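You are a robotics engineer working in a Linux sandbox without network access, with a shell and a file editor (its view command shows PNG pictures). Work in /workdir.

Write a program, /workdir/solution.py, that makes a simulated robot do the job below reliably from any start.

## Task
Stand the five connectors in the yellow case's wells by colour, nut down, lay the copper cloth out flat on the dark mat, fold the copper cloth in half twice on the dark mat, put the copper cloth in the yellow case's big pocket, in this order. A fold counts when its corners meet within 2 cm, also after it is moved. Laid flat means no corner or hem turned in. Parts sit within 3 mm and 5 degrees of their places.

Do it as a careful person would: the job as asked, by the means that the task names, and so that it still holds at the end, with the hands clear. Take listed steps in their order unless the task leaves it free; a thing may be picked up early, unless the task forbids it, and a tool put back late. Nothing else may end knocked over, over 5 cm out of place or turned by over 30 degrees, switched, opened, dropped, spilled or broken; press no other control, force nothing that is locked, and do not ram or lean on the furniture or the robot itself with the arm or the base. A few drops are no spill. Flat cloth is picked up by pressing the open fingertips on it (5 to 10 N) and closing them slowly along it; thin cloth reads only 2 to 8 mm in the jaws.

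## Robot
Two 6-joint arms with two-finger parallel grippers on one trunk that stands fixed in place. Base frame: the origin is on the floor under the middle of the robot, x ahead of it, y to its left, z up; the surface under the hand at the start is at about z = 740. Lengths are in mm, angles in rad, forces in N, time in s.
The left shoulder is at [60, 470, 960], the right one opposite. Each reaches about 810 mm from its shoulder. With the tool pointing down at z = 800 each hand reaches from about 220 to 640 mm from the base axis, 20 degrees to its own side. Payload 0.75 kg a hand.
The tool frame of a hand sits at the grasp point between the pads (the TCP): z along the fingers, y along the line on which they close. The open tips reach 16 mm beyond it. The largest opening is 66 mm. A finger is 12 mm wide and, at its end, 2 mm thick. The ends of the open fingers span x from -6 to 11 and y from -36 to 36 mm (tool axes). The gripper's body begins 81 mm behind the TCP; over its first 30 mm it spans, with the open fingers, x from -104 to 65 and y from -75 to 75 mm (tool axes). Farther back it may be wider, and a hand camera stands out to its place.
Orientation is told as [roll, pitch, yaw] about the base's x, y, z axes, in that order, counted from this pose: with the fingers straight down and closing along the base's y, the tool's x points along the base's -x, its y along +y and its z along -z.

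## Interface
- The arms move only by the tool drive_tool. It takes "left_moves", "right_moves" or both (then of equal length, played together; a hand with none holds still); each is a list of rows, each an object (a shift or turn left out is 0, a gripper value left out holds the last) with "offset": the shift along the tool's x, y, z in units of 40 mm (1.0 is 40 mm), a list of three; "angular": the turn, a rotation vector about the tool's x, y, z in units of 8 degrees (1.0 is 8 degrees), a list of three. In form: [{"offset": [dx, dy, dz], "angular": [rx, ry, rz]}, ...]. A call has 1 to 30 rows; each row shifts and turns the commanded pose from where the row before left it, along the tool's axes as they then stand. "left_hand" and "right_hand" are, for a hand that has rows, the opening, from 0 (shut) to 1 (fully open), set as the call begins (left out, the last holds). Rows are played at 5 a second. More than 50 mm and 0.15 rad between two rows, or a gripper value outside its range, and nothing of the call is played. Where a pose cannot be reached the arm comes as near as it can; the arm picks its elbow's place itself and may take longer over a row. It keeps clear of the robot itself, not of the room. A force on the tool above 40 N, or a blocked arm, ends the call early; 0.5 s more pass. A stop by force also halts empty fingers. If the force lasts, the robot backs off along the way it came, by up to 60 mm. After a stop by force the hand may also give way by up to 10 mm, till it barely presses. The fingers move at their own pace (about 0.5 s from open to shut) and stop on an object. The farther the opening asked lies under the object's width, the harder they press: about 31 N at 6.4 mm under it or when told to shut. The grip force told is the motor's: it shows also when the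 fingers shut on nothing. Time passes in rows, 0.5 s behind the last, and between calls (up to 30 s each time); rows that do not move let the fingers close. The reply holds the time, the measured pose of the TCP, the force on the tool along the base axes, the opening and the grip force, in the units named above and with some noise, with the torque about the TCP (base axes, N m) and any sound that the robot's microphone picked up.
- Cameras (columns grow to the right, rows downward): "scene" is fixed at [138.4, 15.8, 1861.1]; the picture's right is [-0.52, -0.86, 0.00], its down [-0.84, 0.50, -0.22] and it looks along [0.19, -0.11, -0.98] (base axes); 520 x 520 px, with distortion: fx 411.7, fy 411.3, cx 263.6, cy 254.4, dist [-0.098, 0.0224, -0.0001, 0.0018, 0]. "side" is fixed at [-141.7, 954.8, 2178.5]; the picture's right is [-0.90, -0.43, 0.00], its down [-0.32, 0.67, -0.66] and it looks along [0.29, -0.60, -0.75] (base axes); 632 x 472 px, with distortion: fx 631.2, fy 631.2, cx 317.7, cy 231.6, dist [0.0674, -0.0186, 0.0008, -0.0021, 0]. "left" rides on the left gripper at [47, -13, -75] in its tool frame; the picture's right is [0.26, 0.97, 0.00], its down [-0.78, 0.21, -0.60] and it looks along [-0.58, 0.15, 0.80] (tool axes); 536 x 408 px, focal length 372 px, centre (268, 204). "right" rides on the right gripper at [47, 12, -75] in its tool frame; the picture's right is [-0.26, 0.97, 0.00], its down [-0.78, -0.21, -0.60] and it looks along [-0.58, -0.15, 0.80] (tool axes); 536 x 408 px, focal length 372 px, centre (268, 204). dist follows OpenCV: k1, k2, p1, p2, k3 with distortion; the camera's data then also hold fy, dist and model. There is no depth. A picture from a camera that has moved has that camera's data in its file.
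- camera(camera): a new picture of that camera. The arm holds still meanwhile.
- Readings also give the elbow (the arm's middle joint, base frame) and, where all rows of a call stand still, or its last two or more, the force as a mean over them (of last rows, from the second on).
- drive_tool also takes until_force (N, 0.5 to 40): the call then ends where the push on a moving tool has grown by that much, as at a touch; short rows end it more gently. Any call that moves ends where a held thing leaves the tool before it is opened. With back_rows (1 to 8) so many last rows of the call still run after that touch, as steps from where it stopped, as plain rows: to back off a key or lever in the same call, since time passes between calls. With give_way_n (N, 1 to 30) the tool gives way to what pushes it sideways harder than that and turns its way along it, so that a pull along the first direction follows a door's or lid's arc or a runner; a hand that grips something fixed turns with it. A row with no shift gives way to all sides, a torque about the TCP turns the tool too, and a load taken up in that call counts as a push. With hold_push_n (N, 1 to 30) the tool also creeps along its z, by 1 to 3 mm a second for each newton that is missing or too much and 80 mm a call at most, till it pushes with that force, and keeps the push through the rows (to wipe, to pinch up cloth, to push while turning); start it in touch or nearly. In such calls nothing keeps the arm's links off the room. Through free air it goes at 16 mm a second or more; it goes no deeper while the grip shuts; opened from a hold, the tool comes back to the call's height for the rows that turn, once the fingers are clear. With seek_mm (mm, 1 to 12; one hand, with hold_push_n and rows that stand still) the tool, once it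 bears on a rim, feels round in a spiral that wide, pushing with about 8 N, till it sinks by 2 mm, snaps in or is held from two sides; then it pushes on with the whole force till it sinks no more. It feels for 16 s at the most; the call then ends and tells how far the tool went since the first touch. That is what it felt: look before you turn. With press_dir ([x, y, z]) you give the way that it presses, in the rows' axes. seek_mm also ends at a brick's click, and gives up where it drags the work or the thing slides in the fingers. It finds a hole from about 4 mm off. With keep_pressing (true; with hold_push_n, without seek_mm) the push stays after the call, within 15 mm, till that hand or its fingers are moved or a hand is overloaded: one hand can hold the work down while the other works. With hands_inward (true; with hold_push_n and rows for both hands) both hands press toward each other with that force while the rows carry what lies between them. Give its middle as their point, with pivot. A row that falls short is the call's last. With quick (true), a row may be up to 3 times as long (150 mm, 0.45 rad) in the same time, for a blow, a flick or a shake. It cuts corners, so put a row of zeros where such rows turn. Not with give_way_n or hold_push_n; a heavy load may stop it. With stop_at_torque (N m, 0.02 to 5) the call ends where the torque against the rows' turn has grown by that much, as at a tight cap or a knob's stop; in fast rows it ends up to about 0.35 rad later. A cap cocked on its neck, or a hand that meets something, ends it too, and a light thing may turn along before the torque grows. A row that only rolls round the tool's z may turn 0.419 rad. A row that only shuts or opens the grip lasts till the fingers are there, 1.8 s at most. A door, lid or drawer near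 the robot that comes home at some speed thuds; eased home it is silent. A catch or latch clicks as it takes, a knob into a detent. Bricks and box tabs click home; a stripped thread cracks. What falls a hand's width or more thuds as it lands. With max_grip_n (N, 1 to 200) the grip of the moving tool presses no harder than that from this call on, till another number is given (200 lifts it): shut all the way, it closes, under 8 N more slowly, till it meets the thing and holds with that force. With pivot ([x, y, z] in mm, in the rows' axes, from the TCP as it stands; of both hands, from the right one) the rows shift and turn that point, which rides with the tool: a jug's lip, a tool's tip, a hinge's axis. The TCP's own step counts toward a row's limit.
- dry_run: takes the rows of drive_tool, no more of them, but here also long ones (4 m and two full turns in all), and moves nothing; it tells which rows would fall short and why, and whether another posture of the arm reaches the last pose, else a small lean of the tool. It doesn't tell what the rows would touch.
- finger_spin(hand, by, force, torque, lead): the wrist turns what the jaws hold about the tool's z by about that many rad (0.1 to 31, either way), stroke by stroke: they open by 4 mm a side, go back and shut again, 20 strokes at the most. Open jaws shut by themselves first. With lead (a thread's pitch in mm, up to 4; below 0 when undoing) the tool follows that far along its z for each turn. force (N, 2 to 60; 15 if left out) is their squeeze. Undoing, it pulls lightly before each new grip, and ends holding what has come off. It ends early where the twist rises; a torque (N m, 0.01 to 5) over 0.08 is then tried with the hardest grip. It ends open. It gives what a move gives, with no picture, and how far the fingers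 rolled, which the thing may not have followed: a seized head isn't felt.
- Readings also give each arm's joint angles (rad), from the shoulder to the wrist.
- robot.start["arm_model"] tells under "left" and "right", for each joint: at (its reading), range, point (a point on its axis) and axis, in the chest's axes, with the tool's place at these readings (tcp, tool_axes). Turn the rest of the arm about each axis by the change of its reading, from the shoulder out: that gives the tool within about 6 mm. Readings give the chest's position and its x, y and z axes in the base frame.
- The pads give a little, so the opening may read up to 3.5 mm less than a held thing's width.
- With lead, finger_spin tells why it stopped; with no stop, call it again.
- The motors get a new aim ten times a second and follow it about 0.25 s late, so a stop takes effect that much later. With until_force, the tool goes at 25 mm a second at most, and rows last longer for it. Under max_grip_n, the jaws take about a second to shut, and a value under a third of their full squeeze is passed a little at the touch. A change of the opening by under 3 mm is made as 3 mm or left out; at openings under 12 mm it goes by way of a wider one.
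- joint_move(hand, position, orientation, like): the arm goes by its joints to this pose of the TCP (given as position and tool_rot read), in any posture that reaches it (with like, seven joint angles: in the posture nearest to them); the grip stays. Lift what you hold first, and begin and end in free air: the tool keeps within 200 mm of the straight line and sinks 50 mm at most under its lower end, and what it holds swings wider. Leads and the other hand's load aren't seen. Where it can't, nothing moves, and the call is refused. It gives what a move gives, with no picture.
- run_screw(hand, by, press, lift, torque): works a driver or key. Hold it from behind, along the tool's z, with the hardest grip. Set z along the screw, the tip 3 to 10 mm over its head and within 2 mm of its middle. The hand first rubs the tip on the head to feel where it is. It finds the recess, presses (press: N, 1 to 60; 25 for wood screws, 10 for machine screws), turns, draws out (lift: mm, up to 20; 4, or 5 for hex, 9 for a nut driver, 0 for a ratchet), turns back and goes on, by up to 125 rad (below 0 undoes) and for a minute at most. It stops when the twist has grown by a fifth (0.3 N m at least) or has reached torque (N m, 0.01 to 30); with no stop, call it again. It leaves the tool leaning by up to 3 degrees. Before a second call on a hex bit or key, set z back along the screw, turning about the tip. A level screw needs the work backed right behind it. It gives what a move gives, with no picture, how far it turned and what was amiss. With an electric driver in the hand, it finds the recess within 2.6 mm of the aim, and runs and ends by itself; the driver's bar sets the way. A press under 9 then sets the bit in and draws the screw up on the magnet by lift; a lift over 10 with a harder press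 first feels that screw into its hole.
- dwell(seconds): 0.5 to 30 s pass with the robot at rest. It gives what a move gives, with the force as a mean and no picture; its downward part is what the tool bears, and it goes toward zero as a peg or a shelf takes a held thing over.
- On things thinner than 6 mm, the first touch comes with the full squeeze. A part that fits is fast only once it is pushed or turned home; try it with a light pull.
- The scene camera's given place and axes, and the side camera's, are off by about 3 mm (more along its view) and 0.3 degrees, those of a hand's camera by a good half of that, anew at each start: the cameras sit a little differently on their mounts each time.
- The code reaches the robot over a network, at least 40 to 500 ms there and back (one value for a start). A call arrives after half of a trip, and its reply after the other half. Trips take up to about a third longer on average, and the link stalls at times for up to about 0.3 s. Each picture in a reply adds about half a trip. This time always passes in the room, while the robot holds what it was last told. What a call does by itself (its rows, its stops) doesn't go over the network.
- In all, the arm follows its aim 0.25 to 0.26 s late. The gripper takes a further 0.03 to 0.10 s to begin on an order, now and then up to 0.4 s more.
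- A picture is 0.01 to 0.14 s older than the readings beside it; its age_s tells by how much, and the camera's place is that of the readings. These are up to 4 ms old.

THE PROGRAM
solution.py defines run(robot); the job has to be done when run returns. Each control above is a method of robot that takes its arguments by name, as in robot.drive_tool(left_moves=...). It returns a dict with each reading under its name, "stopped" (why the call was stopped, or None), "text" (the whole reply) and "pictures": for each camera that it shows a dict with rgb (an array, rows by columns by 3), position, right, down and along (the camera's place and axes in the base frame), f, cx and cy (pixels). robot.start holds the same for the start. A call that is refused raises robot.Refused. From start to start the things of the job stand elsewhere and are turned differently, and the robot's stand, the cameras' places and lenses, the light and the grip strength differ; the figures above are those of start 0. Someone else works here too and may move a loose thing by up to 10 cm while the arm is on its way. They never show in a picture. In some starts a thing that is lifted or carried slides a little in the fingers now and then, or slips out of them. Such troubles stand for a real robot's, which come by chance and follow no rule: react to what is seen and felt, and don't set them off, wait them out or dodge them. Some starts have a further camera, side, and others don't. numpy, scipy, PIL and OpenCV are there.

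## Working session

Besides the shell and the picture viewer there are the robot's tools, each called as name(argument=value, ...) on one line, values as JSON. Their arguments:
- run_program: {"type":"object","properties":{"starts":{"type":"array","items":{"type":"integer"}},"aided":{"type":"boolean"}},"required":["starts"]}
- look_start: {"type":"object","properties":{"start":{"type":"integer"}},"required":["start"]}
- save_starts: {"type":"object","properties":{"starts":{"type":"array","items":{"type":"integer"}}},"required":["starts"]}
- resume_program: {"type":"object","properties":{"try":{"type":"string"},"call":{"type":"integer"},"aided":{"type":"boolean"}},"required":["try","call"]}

Start 0 reads:
clock: 0.0
left_position: [351.2, -13.6, 951.1]
left_tool_rot: [0.021, 0.014, -0.007]
left_wrist_force: [0.8, -0.4, -0.1]
left_ft_torque: [-0.01, 0.01, 0.01]
left_finger_gap: 65.9
left_grip_force: 0.0
left_joint angles: [1.028, 0.925, 0.0, 0.45, 0.002, 1.791, 1.021]
left_elbow: [202.1, 234.0, 1092.9]
right_position: [253.4, -376.5, 1072.3]
right_tool_rot: [-0.009, 0.014, 0.001]
right_wrist_force: [-0.3, 0.2, 0.9]
right_ft_torque: [0.01, 0.03, 0.01]
right_finger_gap: 65.9
right_grip_force: 0.1
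right_joint angles: [0.452, -0.466, 0.0, 1.979, -0.002, 1.644, 0.45]
right_elbow: [-13.1, -506.0, 1255.1]
chest position: [0.1, 0.0, 959.9]
chest axes: [[1.0, 0.0, 0.0], [0.0, 1.0, 0.0], [0.0, 0.0, 1.0]]
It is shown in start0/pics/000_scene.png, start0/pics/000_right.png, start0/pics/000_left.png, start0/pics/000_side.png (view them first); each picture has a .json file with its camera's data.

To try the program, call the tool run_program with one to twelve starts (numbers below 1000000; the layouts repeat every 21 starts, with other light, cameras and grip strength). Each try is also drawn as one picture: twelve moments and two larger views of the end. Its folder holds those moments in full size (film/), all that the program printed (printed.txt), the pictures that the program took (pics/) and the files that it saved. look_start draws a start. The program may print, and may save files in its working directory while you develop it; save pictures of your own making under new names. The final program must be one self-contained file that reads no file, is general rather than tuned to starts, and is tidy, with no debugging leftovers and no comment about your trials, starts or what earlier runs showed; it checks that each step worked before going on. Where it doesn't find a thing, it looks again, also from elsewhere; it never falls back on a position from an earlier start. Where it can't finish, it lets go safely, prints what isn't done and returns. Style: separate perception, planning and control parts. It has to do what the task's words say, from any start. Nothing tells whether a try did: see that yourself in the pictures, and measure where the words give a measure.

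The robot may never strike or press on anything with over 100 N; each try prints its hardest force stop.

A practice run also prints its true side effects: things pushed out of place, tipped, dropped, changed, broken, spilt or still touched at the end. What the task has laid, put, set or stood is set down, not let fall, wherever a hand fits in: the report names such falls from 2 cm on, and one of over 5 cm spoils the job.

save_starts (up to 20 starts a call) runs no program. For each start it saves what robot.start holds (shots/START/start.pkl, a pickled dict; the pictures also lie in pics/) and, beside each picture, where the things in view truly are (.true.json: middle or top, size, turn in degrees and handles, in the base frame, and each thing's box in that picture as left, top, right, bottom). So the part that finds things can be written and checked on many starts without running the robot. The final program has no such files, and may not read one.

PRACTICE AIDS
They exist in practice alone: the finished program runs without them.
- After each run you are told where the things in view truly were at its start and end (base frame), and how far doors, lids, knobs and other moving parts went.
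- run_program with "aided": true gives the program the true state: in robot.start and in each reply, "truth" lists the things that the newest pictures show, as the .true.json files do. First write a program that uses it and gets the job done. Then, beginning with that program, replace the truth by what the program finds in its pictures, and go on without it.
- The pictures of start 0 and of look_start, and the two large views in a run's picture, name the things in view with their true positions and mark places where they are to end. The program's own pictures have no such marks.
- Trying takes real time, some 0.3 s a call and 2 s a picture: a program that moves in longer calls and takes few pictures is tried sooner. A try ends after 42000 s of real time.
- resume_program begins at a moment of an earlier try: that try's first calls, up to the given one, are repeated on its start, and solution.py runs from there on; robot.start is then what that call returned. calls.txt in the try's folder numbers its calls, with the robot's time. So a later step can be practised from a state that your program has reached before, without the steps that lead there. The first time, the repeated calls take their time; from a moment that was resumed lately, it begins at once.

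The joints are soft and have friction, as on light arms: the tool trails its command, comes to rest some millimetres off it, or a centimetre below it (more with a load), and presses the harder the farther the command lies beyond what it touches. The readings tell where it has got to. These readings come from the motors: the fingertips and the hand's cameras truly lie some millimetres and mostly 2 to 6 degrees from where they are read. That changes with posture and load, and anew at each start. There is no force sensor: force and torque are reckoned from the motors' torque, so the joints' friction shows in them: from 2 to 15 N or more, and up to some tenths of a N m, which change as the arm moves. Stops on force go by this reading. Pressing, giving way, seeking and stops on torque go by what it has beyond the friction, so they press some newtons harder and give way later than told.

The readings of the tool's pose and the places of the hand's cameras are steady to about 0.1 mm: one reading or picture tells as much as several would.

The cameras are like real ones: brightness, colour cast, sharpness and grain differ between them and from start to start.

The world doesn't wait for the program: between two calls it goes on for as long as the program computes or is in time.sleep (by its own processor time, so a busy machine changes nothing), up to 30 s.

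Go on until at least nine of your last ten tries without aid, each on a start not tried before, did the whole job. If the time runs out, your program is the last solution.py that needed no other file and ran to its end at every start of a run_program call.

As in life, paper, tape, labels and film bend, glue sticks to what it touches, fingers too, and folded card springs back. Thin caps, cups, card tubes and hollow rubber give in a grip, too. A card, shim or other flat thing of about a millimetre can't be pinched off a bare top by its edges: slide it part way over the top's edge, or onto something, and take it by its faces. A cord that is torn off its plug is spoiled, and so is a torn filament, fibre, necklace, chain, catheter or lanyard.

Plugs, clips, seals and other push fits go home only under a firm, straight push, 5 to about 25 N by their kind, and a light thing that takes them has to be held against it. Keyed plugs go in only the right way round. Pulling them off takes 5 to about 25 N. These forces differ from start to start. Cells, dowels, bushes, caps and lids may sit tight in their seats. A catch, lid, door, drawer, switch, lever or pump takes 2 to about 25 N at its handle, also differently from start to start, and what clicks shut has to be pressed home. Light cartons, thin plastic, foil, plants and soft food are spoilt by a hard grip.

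```bash
cd /workdir; ls -laR . | head -60; nproc; free -g; python3 -c "import sys, numpy, scipy, cv2, PIL; print(sys.version, numpy.__version__, scipy.__version__, cv2.__version__, PIL.__version__)"; pip list 2>/dev/null
```

```text
.:
total 16
drwxr-xr-x  4 agent agent 4096 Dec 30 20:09 .
drwxr-xr-x 22 root  root  4096 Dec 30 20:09 ..
drwxr-xr-x  2 agent agent 4096 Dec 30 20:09 pics
drwxr-xr-x  3 agent agent 4096 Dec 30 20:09 start0

./pics:
total 8
drwxr-xr-x 2 agent agent 4096 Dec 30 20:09 .
drwxr-xr-x 4 agent agent 4096 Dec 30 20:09 ..

./start0:
total 12
drwxr-xr-x 3 agent agent 4096 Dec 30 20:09 .
drwxr-xr-x 4 agent agent 4096 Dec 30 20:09 ..
drwxr-xr-x 2 agent agent 4096 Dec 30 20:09 pics

./start0/pics:
total 1340
drwxr-xr-x 2 agent agent   4096 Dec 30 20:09 .
drwxr-xr-x 3 agent agent   4096 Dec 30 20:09 ..
-rw-r--r-- 1 agent agent    196 Jan  1  1970 000_left.json
-rw-r--r-- 1 agent agent 264733 Jan  1  1970 000_left.png
-rw-r--r-- 1 agent agent    198 Jan  1  1970 000_right.json
-rw-r--r-- 1 agent agent 277512 Jan  1  1970 000_right.png
-rw-r--r-- 1 agent agent    273 Jan  1  1970 000_scene.json
-rw-r--r-- 1 agent agent 388070 Jan  1  1970 000_scene.png
-rw-r--r-- 1 agent agent    276 Jan  1  1970 000_side.json
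-rw-r--r-- 1 agent agent 410523 Jan  1  1970 000_side.png
2
               total        used        free      shared  buff/cache   available
Mem:               3           0           3           0           0           3
Swap:              0           0           0
3.13.15 (main, Aug  5 2026, 12:25:43) [GCC 15.3.0] 2.3.5 1.16.1 4.12.0 12.3.0
```

View /workdir/start0/pics/000_scene.png

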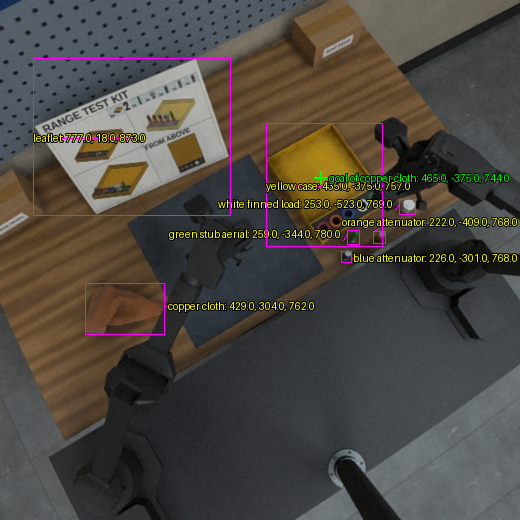

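View /workdir/start0/pics/000_right.png

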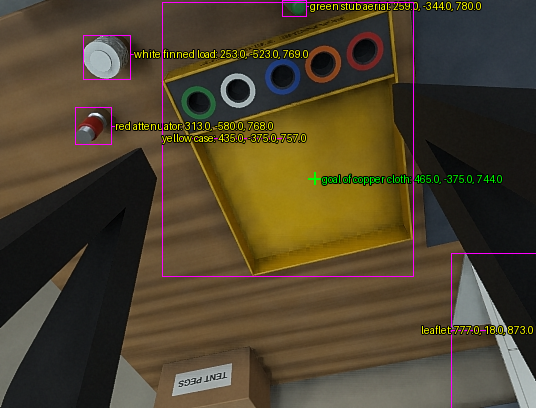

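View /workdir/start0/pics/000_left.png

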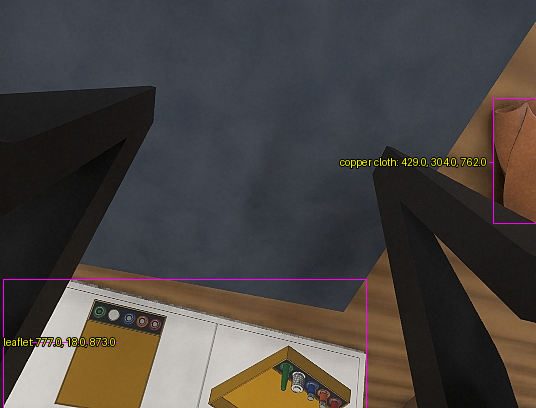

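View /workdir/start0/pics/000_side.png

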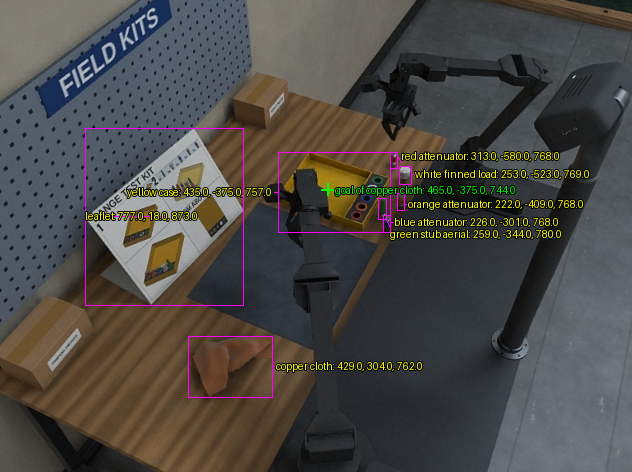

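save_starts(starts=[0,1,2,3,4,5,6,7,8,9,10,11,12,13,14,15,16,17,18,19])

```text
shots/0: start.pkl, pics/000_scene.true.json, pics/000_right.true.json, pics/000_left.true.json, pics/000_side.true.json
shots/1: start.pkl, pics/000_scene.true.json, pics/000_right.true.json, pics/000_left.true.json, pics/000_side.true.json
shots/2: start.pkl, pics/000_scene.true.json, pics/000_right.true.json, pics/000_left.true.json, pics/000_side.true.json
shots/3: start.pkl, pics/000_scene.true.json, pics/000_right.true.json, pics/000_left.true.json, pics/000_side.true.json
shots/4: start.pkl, pics/000_scene.true.json, pics/000_right.true.json, pics/000_left.true.json, pics/000_side.true.json
shots/5: start.pkl, pics/000_scene.true.json, pics/000_right.true.json, pics/000_left.true.json, pics/000_side.true.json
shots/6: start.pkl, pics/000_scene.true.json, pics/000_right.true.json, pics/000_left.true.json, pics/000_side.true.json
shots/7: start.pkl, pics/000_scene.true.json, pics/000_right.true.json, pics/000_left.true.json, pics/000_side.true.json
shots/8: start.pkl, pics/000_scene.true.json, pics/000_right.true.json, pics/000_left.true.json, pics/000_side.true.json
shots/9: start.pkl, pics/000_scene.true.json, pics/000_right.true.json, pics/000_left.true.json, pics/000_side.true.json
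shots/10: start.pkl, pics/000_scene.true.json, pics/000_right.true.json, pics/000_left.true.json, pics/000_side.true.json
shots/11: start.pkl, pics/000_scene.true.json, pics/000_right.true.json, pics/000_left.true.json, pics/000_side.true.json
shots/12: start.pkl, pics/000_scene.true.json, pics/000_right.true.json, pics/000_left.true.json, pics/000_side.true.json
shots/13: start.pkl, pics/000_scene.true.json, pics/000_right.true.json, pics/000_left.true.json, pics/000_side.true.json
shots/14: start.pkl, pics/000_scene.true.json, pics/000_right.true.json, pics/000_left.true.json, pics/000_side.true.json
shots/15: start.pkl, pics/000_scene.true.json, pics/000_right.true.json, pics/000_left.true.json, pics/000_side.true.json
shots/16: start.pkl, pics/000_scene.true.json, pics/000_right.true.json, pics/000_left.true.json, pics/000_side.true.json
shots/17: start.pkl, pics/000_scene.true.json, pics/000_right.true.json, pics/000_left.true.json, pics/000_side.true.json
shots/18: start.pkl, pics/000_scene.true.json, pics/000_right.true.json, pics/000_left.true.json, pics/000_side.true.json
shots/19: start.pkl, pics/000_scene.true.json, pics/000_right.true.json, pics/000_left.true.json, pics/000_side.true.json
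```

```bash
cd /workdir; cat start0/pics/*.json
```

```text
{"position": [304.9, -27.5, 1025.4], "right": [-0.2509, 0.9677, 0.0241], "down": [0.7845, 0.1887, 0.5908], "along": [0.5672, 0.1671, -0.8065], "f": 371.6, "cx": 268.0, "cy": 204.0, "age_s": 0.022}{"position": [205.9, -362.3, 1149.5], "right": [0.2534, 0.9673, -0.0107], "down": [0.7838, -0.1989, 0.5883], "along": [0.5669, -0.1575, -0.8087], "f": 371.6, "cx": 268.0, "cy": 204.0, "age_s": 0.03}{"position": [138.4, 15.8, 1861.1], "right": [-0.516, -0.8566, 0.0], "down": [-0.8358, 0.5035, -0.2189], "along": [0.1875, -0.1129, -0.9758], "f": 411.7, "cx": 263.6, "cy": 254.4, "fy": 411.3, "dist": [-0.098, 0.0224, -0.0001, 0.0018, 0], "model": "radial", "age_s": 0.087}{"position": [-141.7, 954.8, 2178.5], "right": [-0.901, -0.4339, 0.0], "down": [-0.3241, 0.6729, -0.6649], "along": [0.2885, -0.5991, -0.7469], "f": 631.2, "cx": 317.7, "cy": 231.6, "fy": 631.2, "dist": [0.0674, -0.0186, 0.0008, -0.0021, 0], "model": "radial", "age_s": 0.103}
```

save_starts(starts=[20])

```text
shots/20: start.pkl, pics/000_scene.true.json, pics/000_right.true.json, pics/000_left.true.json, pics/000_side.true.json
```

```bash
cd /workdir; ls shots/0/pics; cat shots/0/pics/000_scene.true.json; echo; python3 -c "
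import pickle,pprint
s=pickle.load(open('shots/0/start.pkl','rb'))
for k,v in s.items():
    if k=='pictures':
        for c,p in v.items(): print(c,{a:(b if a!='rgb' else b.shape) for a,b in p.items()})
    else: print(k, end=': '); pprint.pprint(v,width=200)
"
```

```text
000_left.json
000_left.png
000_left.true.json
000_right.json
000_right.png
000_right.true.json
000_scene.json
000_scene.png
000_scene.true.json
000_side.json
000_side.png
000_side.true.json
{"time_s": 0.0, "things": [{"name": "red attenuator", "centre": [313.0, -580.0, 768.0], "size": [20.0, 20.0, 56.0], "yaw": -94.0, "tilt": 0, "foot_top_z": [740.0, 797.0]}, {"name": "orange attenuator", "centre": [222.0, -409.0, 768.0], "size": [20.0, 20.0, 56.0], "yaw": -172.0, "tilt": 0, "foot_top_z": [740.0, 797.0], "box": [373, 231, 385, 243]}, {"name": "blue attenuator", "centre": [226.0, -301.0, 768.0], "size": [20.0, 20.0, 56.0], "yaw": -99.0, "tilt": 0, "foot_top_z": [740.0, 797.0], "box": [341, 251, 351, 262]}, {"name": "white finned load", "centre": [253.0, -523.0, 769.0], "size": [32.0, 32.0, 58.0], "yaw": -159.0, "tilt": 0, "foot_top_z": [740.0, 798.0], "box": [399, 199, 415, 214]}, {"name": "green stub aerial", "centre": [259.0, -344.0, 780.0], "size": [20.0, 20.0, 80.0], "yaw": -52.0, "tilt": 0, "foot_top_z": [740.0, 820.0], "box": [347, 230, 359, 244]}, {"name": "copper cloth", "centre": [429.0, 304.0, 762.0], "corners": [[362.0, 188.0, 741.0], [524.0, 330.0, 741.0], [414.0, 406.0, 748.0], [327.0, 242.0, 741.0]], "top_z": 797.0, "own_corners": [[524.0, 330.0, 741.0], [429.0, 302.0, 741.0], [327.0, 242.0, 741.0], [506.0, 333.0, 760.0]], "lies_open": 0.19, "box": [85, 283, 164, 334]}, {"name": "dark mat", "top": [430.0, -30.0, 742.0], "size": [410.0, 410.0], "yaw": -90.0}, {"name": "yellow case's big pocket",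 "top": [465.0, -375.0, 744.0], "size": [220.0, 223.0], "yaw": -90.0}, {"name": "yellow case", "centre": [435.0, -375.0, 757.0], "size": [226.0, 290.0, 34.0], "yaw": -90.0, "tilt": 0, "foot_top_z": [740.0, 774.0], "box": [266, 123, 382, 246]}, {"name": "leaflet", "centre": [777.0, 18.0, 873.0], "size": [420.0, 193.0, 265.0], "yaw": -97.0, "tilt": 0, "foot_top_z": [740.0, 1005.0], "box": [33, 58, 230, 215]}]}
stopped: None
text: ('clock: 0.0\n'
 'left_position: [351.2, -13.6, 951.1]\n'
 'left_tool_rot: [0.021, 0.014, -0.007]\n'
 'left_wrist_force: [0.8, -0.4, -0.1]\n'
 'left_ft_torque: [-0.01, 0.01, 0.01]\n'
 'left_finger_gap: 65.9\n'
 'left_grip_force: 0.0\n'
 'left_joint angles: [1.028, 0.925, 0.0, 0.45, 0.002, 1.791, 1.021]\n'
 'left_elbow: [202.1, 234.0, 1092.9]\n'
 'right_position: [253.4, -376.5, 1072.3]\n'
 'right_tool_rot: [-0.009, 0.014, 0.001]\n'
 'right_wrist_force: [-0.3, 0.2, 0.9]\n'
 'right_ft_torque: [0.01, 0.03, 0.01]\n'
 'right_finger_gap: 65.9\n'
 'right_grip_force: 0.1\n'
 'right_joint angles: [0.452, -0.466, 0.0, 1.979, -0.002, 1.644, 0.45]\n'
 'right_elbow: [-13.1, -506.0, 1255.1]\n'
 'chest position: [0.1, 0.0, 959.9]\n'
 'chest axes: [[1.0, 0.0, 0.0], [0.0, 1.0, 0.0], [0.0, 0.0, 1.0]]')
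clock: 0.0
left_position: [351.2, -13.6, 951.1]
left_tool_rot: [0.021, 0.014, -0.007]
left_wrist_force: [0.8, -0.4, -0.1]
left_ft_torque: [-0.01, 0.01, 0.01]
left_finger_gap: 65.9
left_grip_force: 0.0
left_joint angles: [1.028, 0.925, 0.0, 0.45, 0.002, 1.791, 1.021]
left_elbow: [202.1, 234.0, 1092.9]
right_position: [253.4, -376.5, 1072.3]
right_tool_rot: [-0.009, 0.014, 0.001]
right_wrist_force: [-0.3, 0.2, 0.9]
right_ft_torque: [0.01, 0.03, 0.01]
right_finger_gap: 65.9
right_grip_force: 0.1
right_joint angles: [0.452, -0.466, 0.0, 1.979, -0.002, 1.644, 0.45]
right_elbow: [-13.1, -506.0, 1255.1]
chest position: [0.1, 0.0, 959.9]
chest axes: [[1.0, 0.0, 0.0], [0.0, 1.0, 0.0], [0.0, 0.0, 1.0]]
scene {'position': array([ 138.4,   15.8, 1861.1]), 'right': array([-0.516 , -0.8566,  0.    ]), 'down': array([-0.8358,  0.5035, -0.2189]), 'along': array([ 0.1875, -0.1129, -0.9758]), 'f': 411.7, 'cx': 263.6, 'cy': 254.4, 'fy': 411.3, 'dist': array([-0.098 ,  0.0224, -0.0001,  0.0018,  0.    ]), 'model': 'radial', 'age_s': 0.087, 'rgb': (520, 520, 3)}
right {'position': array([ 205.9, -362.3, 1149.5]), 'right': array([ 0.2534,  0.9673, -0.0107]), 'down': array([ 0.7838, -0.1989,  0.5883]), 'along': array([ 0.5669, -0.1575, -0.8087]), 'f': 371.6, 'cx': 268.0, 'cy': 204.0, 'age_s': 0.03, 'rgb': (408, 536, 3)}
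left {'position': array([ 304.9,  -27.5, 1025.4]), 'right': array([-0.2509,  0.9677,  0.0241]), 'down': array([0.7845, 0.1887, 0.5908]), 'along': array([ 0.5672,  0.1671, -0.8065]), 'f': 371.6, 'cx': 268.0, 'cy': 204.0, 'age_s': 0.022, 'rgb': (408, 536, 3)}
side {'position': array([-141.7,  954.8, 2178.5]), 'right': array([-0.901 , -0.4339,  0.    ]), 'down': array([-0.3241,  0.6729, -0.6649]), 'along': array([ 0.2885, -0.5991, -0.7469]), 'f': 631.2, 'cx': 317.7, 'cy': 231.6, 'fy': 631.2, 'dist': array([ 0.0674, -0.0186,  0.0008, -0.0021,  0.    ]), 'model': 'radial', 'age_s': 0.103, 'rgb': (472, 632, 3)}
arm_model: {'left': {'at': [1.02852, 0.92572, 0.0, 0.45064, 0.00157, 1.79071, 1.02172],
          'axis': [[0.0, 0.0, -1.0], [0.8566, 0.516, 0.0], [0.0, 0.0, 0.0], [0.8566, 0.516, 0.0], [-0.5063, 0.8404, -0.1932], [0.8567, 0.5158, -0.0016], [0.0145, -0.0211, 0.9997]],
          'point': [[60.0, 470.0, -48.1], [60.0, 470.0, 0.0], [60.0, 470.0, 0.0], [202.2, 234.0, 132.8], [303.4, 65.9, 171.5], [354.1, -18.1, 190.8], [352.5, -15.9, 86.1]],
          'range': [[-3.05433, 3.05433], [-1.81514, 1.22173], [0.0, 0.0], [0.03491, 3.10669], [-3.05433, 3.05433], [-1.8326, 2.19911], [-3.05433, 3.05433]],
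          'slides': [False, False, False, False, False, False, False],
          'tcp': [351.2, -13.9, -8.9],
          'tool_axes': [[-0.9999, 0.0063, 0.0138], [0.0065, 0.9998, 0.021], [-0.0137, 0.021, -0.9997]]},
 'right': {'at': [0.45187, -0.46618, 0.0, 1.98008, -0.00105, 1.6441, 0.4496],
           'axis': [[0.0, 0.0, 1.0], [-0.4366, 0.8997, 0.0], [0.0, 0.0, 0.0], [-0.4366, 0.8997, 0.0], [0.8982, 0.4359, 0.0569], [-0.4365, 0.8997, -0.001], [-0.0144, -0.0081, -0.9999]],
           'point': [[60.0, -470.0, -48.0], [60.0, -470.0, 0.0], [60.0, -470.0, 0.0], [-13.5, -505.6, 294.8], [166.2, -418.5, 306.1], [256.0, -374.9, 311.8], [254.5, -375.7, 207.1]],
           'range': [[-3.05433, 3.05433], [-1.81514, 1.22173], [0.0, 0.0], [0.03491, 3.10669], [-3.05433, 3.05433], [-1.8326, 2.19911], [-3.05433, 3.05433]],
           'slides': [False, False, False, False, False, False, False],
           'tcp': [253.2, -376.5, 112.1],
           'tool_axes': [[-0.9999, -0.0013, 0.0136], [-0.0014, 1.0, -0.008], [-0.0136, -0.0081, -0.9999]]}}
```

```bash
cd /workdir; cat > sum.py <<'E'
import json,pickle,glob,numpy as np,cv2
for i in range(21):
    s=pickle.load(open(f'shots/{i}/start.pkl','rb'))
    th={}
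    for f in glob.glob(f'shots/{i}/pics/*.true.json'):
        for t in json.load(open(f))['things']: th[t['name']]=t
    print(i,list(s['pictures']),'L',s['left_position'],'R',s['right_position'],'chest',s['chest position'],s['chest axes'][0], 'sh',s['arm_model']['left']['point'][1],s['arm_model']['right']['point'][1], 'cam',s['pictures']['scene']['position'], s['pictures']['scene']['f'],s['pictures']['left']['f'],s['pictures']['right']['f'])
    for n,t in th.items():
        print('    ',n,{k:v for k,v in t.items() if k not in('name','box')})
E
python3 sum.py > sum.txt; head -90 sum.txt
```

```text
0 ['scene', 'right', 'left', 'side'] L [351.2, -13.6, 951.1] R [253.4, -376.5, 1072.3] chest [0.1, 0.0, 959.9] [1.0, 0.0, 0.0] sh [60.0, 470.0, 0.0] [60.0, -470.0, 0.0] cam [ 138.4   15.8 1861.1] 411.7 371.6 371.6
     red attenuator {'centre': [313.0, -580.0, 768.0], 'size': [20.0, 20.0, 56.0], 'yaw': -94.0, 'tilt': 0, 'foot_top_z': [740.0, 797.0]}
     orange attenuator {'centre': [222.0, -409.0, 768.0], 'size': [20.0, 20.0, 56.0], 'yaw': -172.0, 'tilt': 0, 'foot_top_z': [740.0, 797.0]}
     blue attenuator {'centre': [226.0, -301.0, 768.0], 'size': [20.0, 20.0, 56.0], 'yaw': -99.0, 'tilt': 0, 'foot_top_z': [740.0, 797.0]}
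     white finned load {'centre': [253.0, -523.0, 769.0], 'size': [32.0, 32.0, 58.0], 'yaw': -159.0, 'tilt': 0, 'foot_top_z': [740.0, 798.0]}
     green stub aerial {'centre': [259.0, -344.0, 780.0], 'size': [20.0, 20.0, 80.0], 'yaw': -52.0, 'tilt': 0, 'foot_top_z': [740.0, 820.0]}
     copper cloth {'centre': [429.0, 304.0, 762.0], 'corners': [[362.0, 188.0, 741.0], [524.0, 330.0, 741.0], [414.0, 406.0, 748.0], [327.0, 242.0, 741.0]], 'top_z': 797.0, 'own_corners': [[524.0, 330.0, 741.0], [429.0, 302.0, 741.0], [327.0, 242.0, 741.0], [506.0, 333.0, 760.0]], 'lies_open': 0.19}
     dark mat {'top': [430.0, -30.0, 742.0], 'size': [410.0, 410.0], 'yaw': -90.0}
     yellow case's big pocket {'top': [465.0, -375.0, 744.0], 'size': [220.0, 223.0], 'yaw': -90.0}
     yellow case {'centre': [435.0, -375.0, 757.0], 'size': [226.0, 290.0, 34.0], 'yaw': -90.0, 'tilt': 0, 'foot_top_z': [740.0, 774.0]}
     leaflet {'centre': [777.0, 18.0, 873.0], 'size': [420.0, 193.0, 265.0], 'yaw': -97.0, 'tilt': 0, 'foot_top_z': [740.0, 1005.0]}
1 ['scene', 'right', 'left', 'side'] L [284.5, -39.1, 951.4] R [313.8, -450.6, 1013.9] chest [0.0, -0.1, 959.9] [1.0, 0.0, 0.0] sh [60.0, 470.0, 0.0] [60.0, -470.0, 0.0] cam [  74.1 -143.8 1843.9] 446.4 371.6 371.6
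     red attenuator {'centre': [255.0, -479.0, 768.0], 'size': [20.0, 20.0, 56.0], 'yaw': -88.0, 'tilt': 0, 'foot_top_z': [740.0, 797.0]}
     orange attenuator {'centre': [253.0, -360.0, 768.0], 'size': [20.0, 20.0, 56.0], 'yaw': -36.0, 'tilt': 0, 'foot_top_z': [740.0, 797.0]}
     blue attenuator {'centre': [227.0, -282.0, 768.0], 'size': [20.0, 20.0, 56.0], 'yaw': -95.0, 'tilt': 0, 'foot_top_z': [740.0, 797.0]}
     white finned load {'centre': [350.0, -569.0, 769.0], 'size': [32.0, 32.0, 58.0], 'yaw': 108.0, 'tilt': 0, 'foot_top_z': [740.0, 798.0]}
     green stub aerial {'centre': [292.0, -560.0, 780.0], 'size': [20.0, 20.0, 80.0], 'yaw': -145.0, 'tilt': 0, 'foot_top_z': [740.0, 820.0]}
     copper cloth {'centre': [443.0, 336.0, 757.0], 'corners': [[403.0, 211.0, 749.0], [533.0, 379.0, 741.0], [424.0, 434.0, 746.0], [334.0, 273.0, 741.0]], 'top_z': 795.0, 'own_corners': [[533.0, 379.0, 741.0], [437.0, 352.0, 741.0], [334.0, 273.0, 741.0], [510.0, 322.0, 741.0]], 'lies_open': 0.21}
     dark mat {'top': [430.0, -30.0, 742.0], 'size': [410.0, 410.0], 'yaw': -90.0}
     yellow case's big pocket {'top': [465.0, -375.0, 744.0], 'size': [220.0, 223.0], 'yaw': -90.0}
     yellow case {'centre': [435.0, -375.0, 757.0], 'size': [226.0, 290.0, 34.0], 'yaw': -90.0, 'tilt': 0, 'foot_top_z': [740.0, 774.0]}
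2 ['scene', 'right', 'left', 'side'] L [351.2, -9.3, 951.1] R [326.1, -461.6, 1003.1] chest [-0.1, -0.0, 959.9] [1.0, 0.0, 0.0] sh [60.0, 470.0, 0.0] [60.0, -470.0, 0.0] cam [   3.1    6.3 1809.6] 437.5 371.6 371.6
     red attenuator {'centre': [251.0, -373.0, 768.0], 'size': [20.0, 20.0, 56.0], 'yaw': -73.0, 'tilt': 0, 'foot_top_z': [740.0, 797.0]}
     orange attenuator {'centre': [253.0, -451.0, 768.0], 'size': [20.0, 20.0, 56.0], 'yaw': -97.0, 'tilt': 0, 'foot_top_z': [740.0, 797.0]}
     blue attenuator {'centre': [244.0, -270.0, 768.0], 'size': [20.0, 20.0, 56.0], 'yaw': -95.0, 'tilt': 0, 'foot_top_z': [740.0, 797.0]}
     white finned load {'centre': [333.0, -562.0, 769.0], 'size': [32.0, 32.0, 58.0], 'yaw': 32.0, 'tilt': 0, 'foot_top_z': [740.0, 798.0]}
     green stub aerial {'centre': [237.0, -318.0, 780.0], 'size': [20.0, 20.0, 80.0], 'yaw': 74.0, 'tilt': 0, 'foot_top_z': [740.0, 820.0]}
     copper cloth {'centre': [402.0, 297.0, 759.0], 'corners': [[435.0, 171.0, 760.0], [458.0, 384.0, 741.0], [336.0, 358.0, 748.0], [334.0, 197.0, 741.0]], 'top_z': 795.0, 'own_corners': [[458.0, 384.0, 741.0], [398.0, 311.0, 741.0], [334.0, 197.0, 741.0], [466.0, 361.0, 741.0]], 'lies_open': 0.23}
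     dark mat {'top': [430.0, -30.0, 742.0], 'size': [410.0, 410.0], 'yaw': -90.0}
     yellow case's big pocket {'top': [465.0, -375.0, 744.0], 'size': [220.0, 223.0], 'yaw': -90.0}
     yellow case {'centre': [435.0, -375.0, 757.0], 'size': [226.0, 290.0, 34.0], 'yaw': -90.0, 'tilt': 0, 'foot_top_z': [740.0, 774.0]}
     leaflet {'centre': [789.0, 22.0, 873.0], 'size': [420.0, 193.0, 265.0], 'yaw': -94.0, 'tilt': 0, 'foot_top_z': [740.0, 1005.0]}
3 ['scene', 'right', 'left', 'side'] L [351.4, -1.2, 950.9] R [291.2, -406.9, 1033.7] chest [-0.0, -0.0, 960.1] [1.0, 0.0, 0.0] sh [60.0, 470.0, 0.0] [60.0, -470.0, 0.0] cam [ 572.6  -17.7 1858.5] 377.4 371.6 371.6
     red attenuator {'centre': [417.0, -635.0, 768.0], 'size': [20.0, 20.0, 56.0], 'yaw': -1.0, 'tilt': 0, 'foot_top_z': [740.0, 797.0]}
     orange attenuator {'centre': [291.0, -512.0, 768.0], 'size': [20.0, 20.0, 56.0], 'yaw': -87.0, 'tilt': 0, 'foot_top_z': [740.0, 797.0]}
     blue attenuator {'centre': [296.0, -447.0, 768.0], 'size': [20.0, 20.0, 56.0], 'yaw': 178.0, 'tilt': 0, 'foot_top_z': [740.0, 797.0]}
     white finned load {'centre': [381.0, -587.0, 769.0], 'size': [32.0, 32.0, 58.0], 'yaw': -72.0, 'tilt': 0, 'foot_top_z': [740.0, 798.0]}
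     green stub aerial {'centre': [304.0, -318.0, 780.0], 'size': [20.0, 20.0, 80.0], 'yaw': 170.0, 'tilt': 0, 'foot_top_z': [740.0, 820.0]}
     copper cloth {'centre': [471.0, 295.0, 761.0], 'corners': [[424.0, 173.0, 741.0], [546.0, 360.0, 749.0], [451.0, 382.0, 770.0], [380.0, 218.0, 741.0]], 'top_z': 797.0, 'own_corners': [[546.0, 360.0, 749.0], [461.0, 302.0, 741.0], [380.0, 218.0, 741.0], [530.0, 288.0, 752.0]], 'lies_open': 0.17}
     dark mat {'top': [480.0, -80.0, 742.0], 'size': [410.0, 410.0], 'yaw': -90.0}
     yellow case's big pocket {'top': [515.0, -425.0, 744.0], 'size': [220.0, 223.0], 'yaw': -90.0}
     yellow case {'centre': [485.0, -425.0, 757.0], 'size': [226.0, 290.0, 34.0], 'yaw': -90.0, 'tilt': 0, 'foot_top_z': [740.0, 774.0]}
4 ['scene', 'right', 'left', 'side'] L [285.7, -32.5, 951.2] R [310.7, -352.5, 1038.2] chest [0.1, -0.1, 959.9] [1.0, 0.0, 0.0] sh [60.0, 470.0, 0.0] [60.0, -470.0, 0.0] cam [ 504.9 -178.9 1862.5] 421.0 371.6 371.6
     red attenuator {'centre': [281.0, -480.0, 768.0], 'size': [20.0, 20.0, 56.0], 'yaw': -136.0, 'tilt': 0, 'foot_top_z': [740.0, 797.0]}
     orange attenuator {'centre': [445.0, -532.0, 768.0], 'size': [20.0, 20.0, 56.0], 'yaw': -56.0, 'tilt': 0, 'foot_top_z': [740.0, 797.0]}
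     blue attenuator {'centre': [289.0, -280.0, 768.0], 'size': [20.0, 20.0, 56.0], 'yaw': -80.0, 'tilt': 0, 'foot_top_z': [740.0, 797.0]}
     white finned load {'centre': [378.0, -529.0, 769.0], 'size': [32.0, 32.0, 58.0], 'yaw': -111.0, 'tilt': 0, 'foot_top_z': [740.0, 798.0]}
     green stub aerial {'centre': [286.0, -369.0, 780.0], 'size': [20.0, 20.0, 80.0], 'yaw': -108.0, 'tilt': 0, 'foot_top_z': [740.0, 820.0]}
     copper cloth {'centre': [451.0, 274.0, 759.0], 'corners': [[462.0, 149.0, 754.0], [534.0, 336.0, 741.0], [418.0, 364.0, 750.0], [364.0, 184.0, 741.0]], 'top_z': 796.0, 'own_corners': [[503.0, 358.0, 750.0], [448.0, 287.0, 741.0], [364.0, 184.0, 741.0], [534.0, 336.0, 741.0]], 'lies_open': 0.24}
     dark mat {'top': [480.0, -30.0, 742.0], 'size': [410.0, 410.0], 'yaw': -90.0}
     yellow case's big pocket {'top': [515.0, -375.0, 744.0], 'size': [220.0, 223.0], 'yaw': -90.0}
     yellow case {'centre': [485.0, -375.0, 757.0], 'size': [226.0, 290.0, 34.0], 'yaw': -90.0, 'tilt': 0, 'foot_top_z': [740.0, 774.0]}
5 ['scene', 'right', 'left', 'side'] L [351.1, 22.1, 951.4] R [364.1, -348.9, 1008.9] chest [-0.0, -0.0, 959.9] [1.0, 0.0, 0.0] sh [60.0, 470.0, 0.0] [60.0, -470.0, 0.0] cam [ 108.8  134.4 1806.6] 419.7 371.6 371.6
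     red attenuator {'centre': [241.0, -361.0, 768.0], 'size': [20.0, 20.0, 56.0], 'yaw': -16.0, 'tilt': 0, 'foot_top_z': [740.0, 797.0]}
     orange attenuator {'centre': [259.0, -409.0, 768.0], 'size': [20.0, 20.0, 56.0], 'yaw': -100.0, 'tilt': 0, 'foot_top_z': [740.0, 797.0]}
     blue attenuator {'centre': [241.0, -274.0, 768.0], 'size': [20.0, 20.0, 56.0], 'yaw': -85.0, 'tilt': 0, 'foot_top_z': [740.0, 797.0]}
     white finned load {'centre': [241.0, -494.0, 769.0], 'size': [32.0, 32.0, 58.0], 'yaw': 85.0, 'tilt': 0, 'foot_top_z': [740.0, 798.0]}
     green stub aerial {'centre': [238.0, -315.0, 780.0], 'size': [20.0, 20.0, 80.0], 'yaw': -85.0, 'tilt': 0, 'foot_top_z': [740.0, 820.0]}
     copper cloth {'centre': [439.0, 307.0, 761.0], 'corners': [[417.0, 183.0, 743.0], [519.0, 359.0, 741.0], [421.0, 400.0, 746.0], [351.0, 230.0, 741.0]], 'top_z': 805.0, 'own_corners': [[519.0, 359.0, 741.0], [435.0, 323.0, 741.0], [351.0, 230.0, 741.0], [489.0, 298.0, 741.0]], 'lies_open': 0.19}
     dark mat {'top': [430.0, -30.0, 742.0], 'size': [410.0, 410.0], 'yaw': -90.0}
     yellow case's big pocket {'top': [465.0, -375.0, 744.0], 'size': [220.0, 223.0], 'yaw': -90.0}
     yellow case {'centre': [435.0, -375.0, 757.0], 'size': [226.0, 290.0, 34.0], 'yaw': -90.0, 'tilt': 0, 'foot_top_z': [740.0, 774.0]}
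     leaflet {'centre': [751.0, -135.0, 873.0], 'size': [420.0, 193.0, 265.0], 'yaw': -89.0, 'tilt': 0, 'foot_top_z': [740.0, 1005.0]}
6 ['scene', 'right', 'left', 'side'] L [284.6, -41.8, 950.8] R [352.9, -366.7, 1080.1] chest [-0.0, -0.1, 959.9] [1.0, 0.0, 0.0] sh [60.0, 470.0, 0.0] [60.0, -470.0, 0.0] cam [ 216.9   39.9 1888. ] 456.5 371.6 371.6
     red attenuator {'centre': [363.0, -630.0, 768.0], 'size': [20.0, 20.0, 56.0], 'yaw': 31.0, 'tilt': 0, 'foot_top_z': [740.0, 797.0]}
     orange attenuator {'centre': [332.0, -526.0, 768.0], 'size': [20.0, 20.0, 56.0], 'yaw': -166.0, 'tilt': 0, 'foot_top_z': [740.0, 797.0]}
     blue attenuator {'centre': [253.0, -270.0, 768.0], 'size': [20.0, 20.0, 56.0], 'yaw': -111.0, 'tilt': 0, 'foot_top_z': [740.0, 797.0]}
     white finned load {'centre': [235.0, -417.0, 769.0], 'size': [32.0, 32.0, 58.0], 'yaw': 37.0, 'tilt': 0, 'foot_top_z': [740.0, 798.0]}
     green stub aerial {'centre': [257.0, -331.0, 780.0], 'size': [20.0, 20.0, 80.0], 'yaw': -91.0, 'tilt': 0, 'foot_top_z': [740.0, 820.0]}
     copper cloth {'centre': [365.0, 285.0, 761.0], 'corners': [[285.0, 176.0, 742.0], [471.0, 327.0, 760.0], [343.0, 379.0, 762.0], [246.0, 245.0, 741.0]], 'top_z': 801.0, 'own_corners': [[471.0, 327.0, 760.0], [373.0, 290.0, 741.0], [246.0, 245.0, 741.0], [435.0, 310.0, 766.0]], 'lies_open': 0.21}
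     dark mat {'top': [430.0, -30.0, 742.0], 'size': [410.0, 410.0], 'yaw': -90.0}
     yellow case's big pocket {'top': [465.0, -375.0, 744.0], 'size': [220.0, 223.0], 'yaw': -90.0}
     yellow case {'centre': [435.0, -375.0, 757.0], 'size': [226.0, 290.0, 34.0], 'yaw': -90.0, 'tilt': 0, 'foot_top_z': [740.0, 774.0]}
7 ['scene', 'right', 'left', 'side'] L [287.2, -18.1, 951.4] R [367.7, -469.2, 1003.2] chest [-0.1, 0.0, 959.9] [1.0, 0.0, 0.0] sh [60.0, 470.0, 0.0] [60.0, -470.0, 0.0] cam [  19.9  -82.3 1807.6] 433.1 371.6 371.6
     red attenuator {'centre': [284.0, -481.0, 768.0], 'size': [20.0, 20.0, 56.0], 'yaw': 99.0, 'tilt': 0, 'foot_top_z': [740.0, 797.0]}
     orange attenuator {'centre': [291.0, -554.0, 768.0], 'size': [20.0, 20.0, 56.0], 'yaw': 72.0, 'tilt': 0, 'foot_top_z': [740.0, 797.0]}
     blue attenuator {'centre': [291.0, -317.0, 768.0], 'size': [20.0, 20.0, 56.0], 'yaw': 33.0, 'tilt': 0, 'foot_top_z': [740.0, 797.0]}
     white finned load {'centre': [342.0, -613.0, 769.0], 'size': [32.0, 32.0, 58.0], 'yaw': 69.0, 'tilt': 0, 'foot_top_z': [740.0, 798.0]}
     green stub aerial {'centre': [286.0, -374.0, 780.0], 'size': [20.0, 20.0, 80.0], 'yaw': -111.0, 'tilt': 0, 'foot_top_z': [740.0, 820.0]}
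     copper cloth {'centre': [446.0, 298.0, 762.0], 'corners': [[431.0, 169.0, 741.0], [521.0, 363.0, 744.0], [429.0, 382.0, 765.0], [377.0, 201.0, 741.0]], 'top_z': 809.0, 'own_corners': [[521.0, 363.0, 744.0], [442.0, 302.0, 741.0], [377.0, 201.0, 741.0], [519.0, 336.0, 742.0]], 'lies_open': 0.19}
     dark mat {'top': [480.0, -80.0, 742.0], 'size': [410.0, 410.0], 'yaw': -90.0}
     yellow case's big pocket {'top': [515.0, -425.0, 744.0], 'size': [220.0, 223.0], 'yaw': -90.0}
     yellow case {'centre': [485.0, -425.0, 757.0], 'size': [226.0, 290.0, 34.0], 'yaw': -90.0, 'tilt': 0, 'foot_top_z': [740.0, 774.0]}
8 ['scene', 'right', 'left', 'side'] L [351.9, -11.9, 951.2] R [372.1, -383.5, 1080.6] chest [-0.1, 0.2, 959.9] [1.0, -0.0004, 0.0] sh [60.0, 470.0, 0.0] [60.0, -470.0, 0.0] cam [ 161.4   -4.2 1844.9] 440.7 371.6 371.6
     red attenuator {'centre': [316.0, -553.0, 768.0], 'size': [20.0, 20.0, 56.0], 'yaw': 145.0, 'tilt': 0, 'foot_top_z': [740.0, 797.0]}
     orange attenuator {'centre': [228.0, -382.0, 768.0], 'size': [20.0, 20.0, 56.0], 'yaw': -102.0, 'tilt': 0, 'foot_top_z': [740.0, 797.0]}
     blue attenuator {'centre': [251.0, -270.0, 768.0], 'size': [20.0, 20.0, 56.0], 'yaw': -72.0, 'tilt': 0, 'foot_top_z': [740.0, 797.0]}
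     white finned load {'centre': [248.0, -507.0, 769.0], 'size': [32.0, 32.0, 58.0], 'yaw': -63.0, 'tilt': 0, 'foot_top_z': [740.0, 798.0]}
     green stub aerial {'centre': [252.0, -315.0, 780.0], 'size': [20.0, 20.0, 80.0], 'yaw': -121.0, 'tilt': 0, 'foot_top_z': [740.0, 820.0]}
     copper cloth {'centre': [384.0, 288.0, 761.0], 'corners': [[318.0, 186.0, 741.0], [391.0, 154.0, 743.0], [430.0, 375.0, 753.0], [328.0, 369.0, 766.0]], 'top_z': 807.0, 'own_corners': [[430.0, 375.0, 753.0], [382.0, 299.0, 741.0], [318.0, 186.0, 741.0], [440.0, 306.0, 748.0]], 'lies_open': 0.2}
```

```bash
cd /workdir; cat > mont.py <<'E'
import cv2,numpy as np
for g in range(0,21,6):
    ims=[]
    for i in range(g,g+6):
        if i<21:
            im=cv2.imread(f'shots/{i}/pics/000_scene.png'); im=cv2.resize(im,(520,520)); cv2.putText(im,str(i),(5,25),0,0.9,(0,255,255),2)
        else: im=np.zeros((520,520,3),np.uint8)
        ims.append(im)
    cv2.imwrite(f'pics/m{g}.png',np.vstack([np.hstack(ims[:3]),np.hstack(ims[3:])]))
E
python3 mont.py
```

```text
(no output)
```

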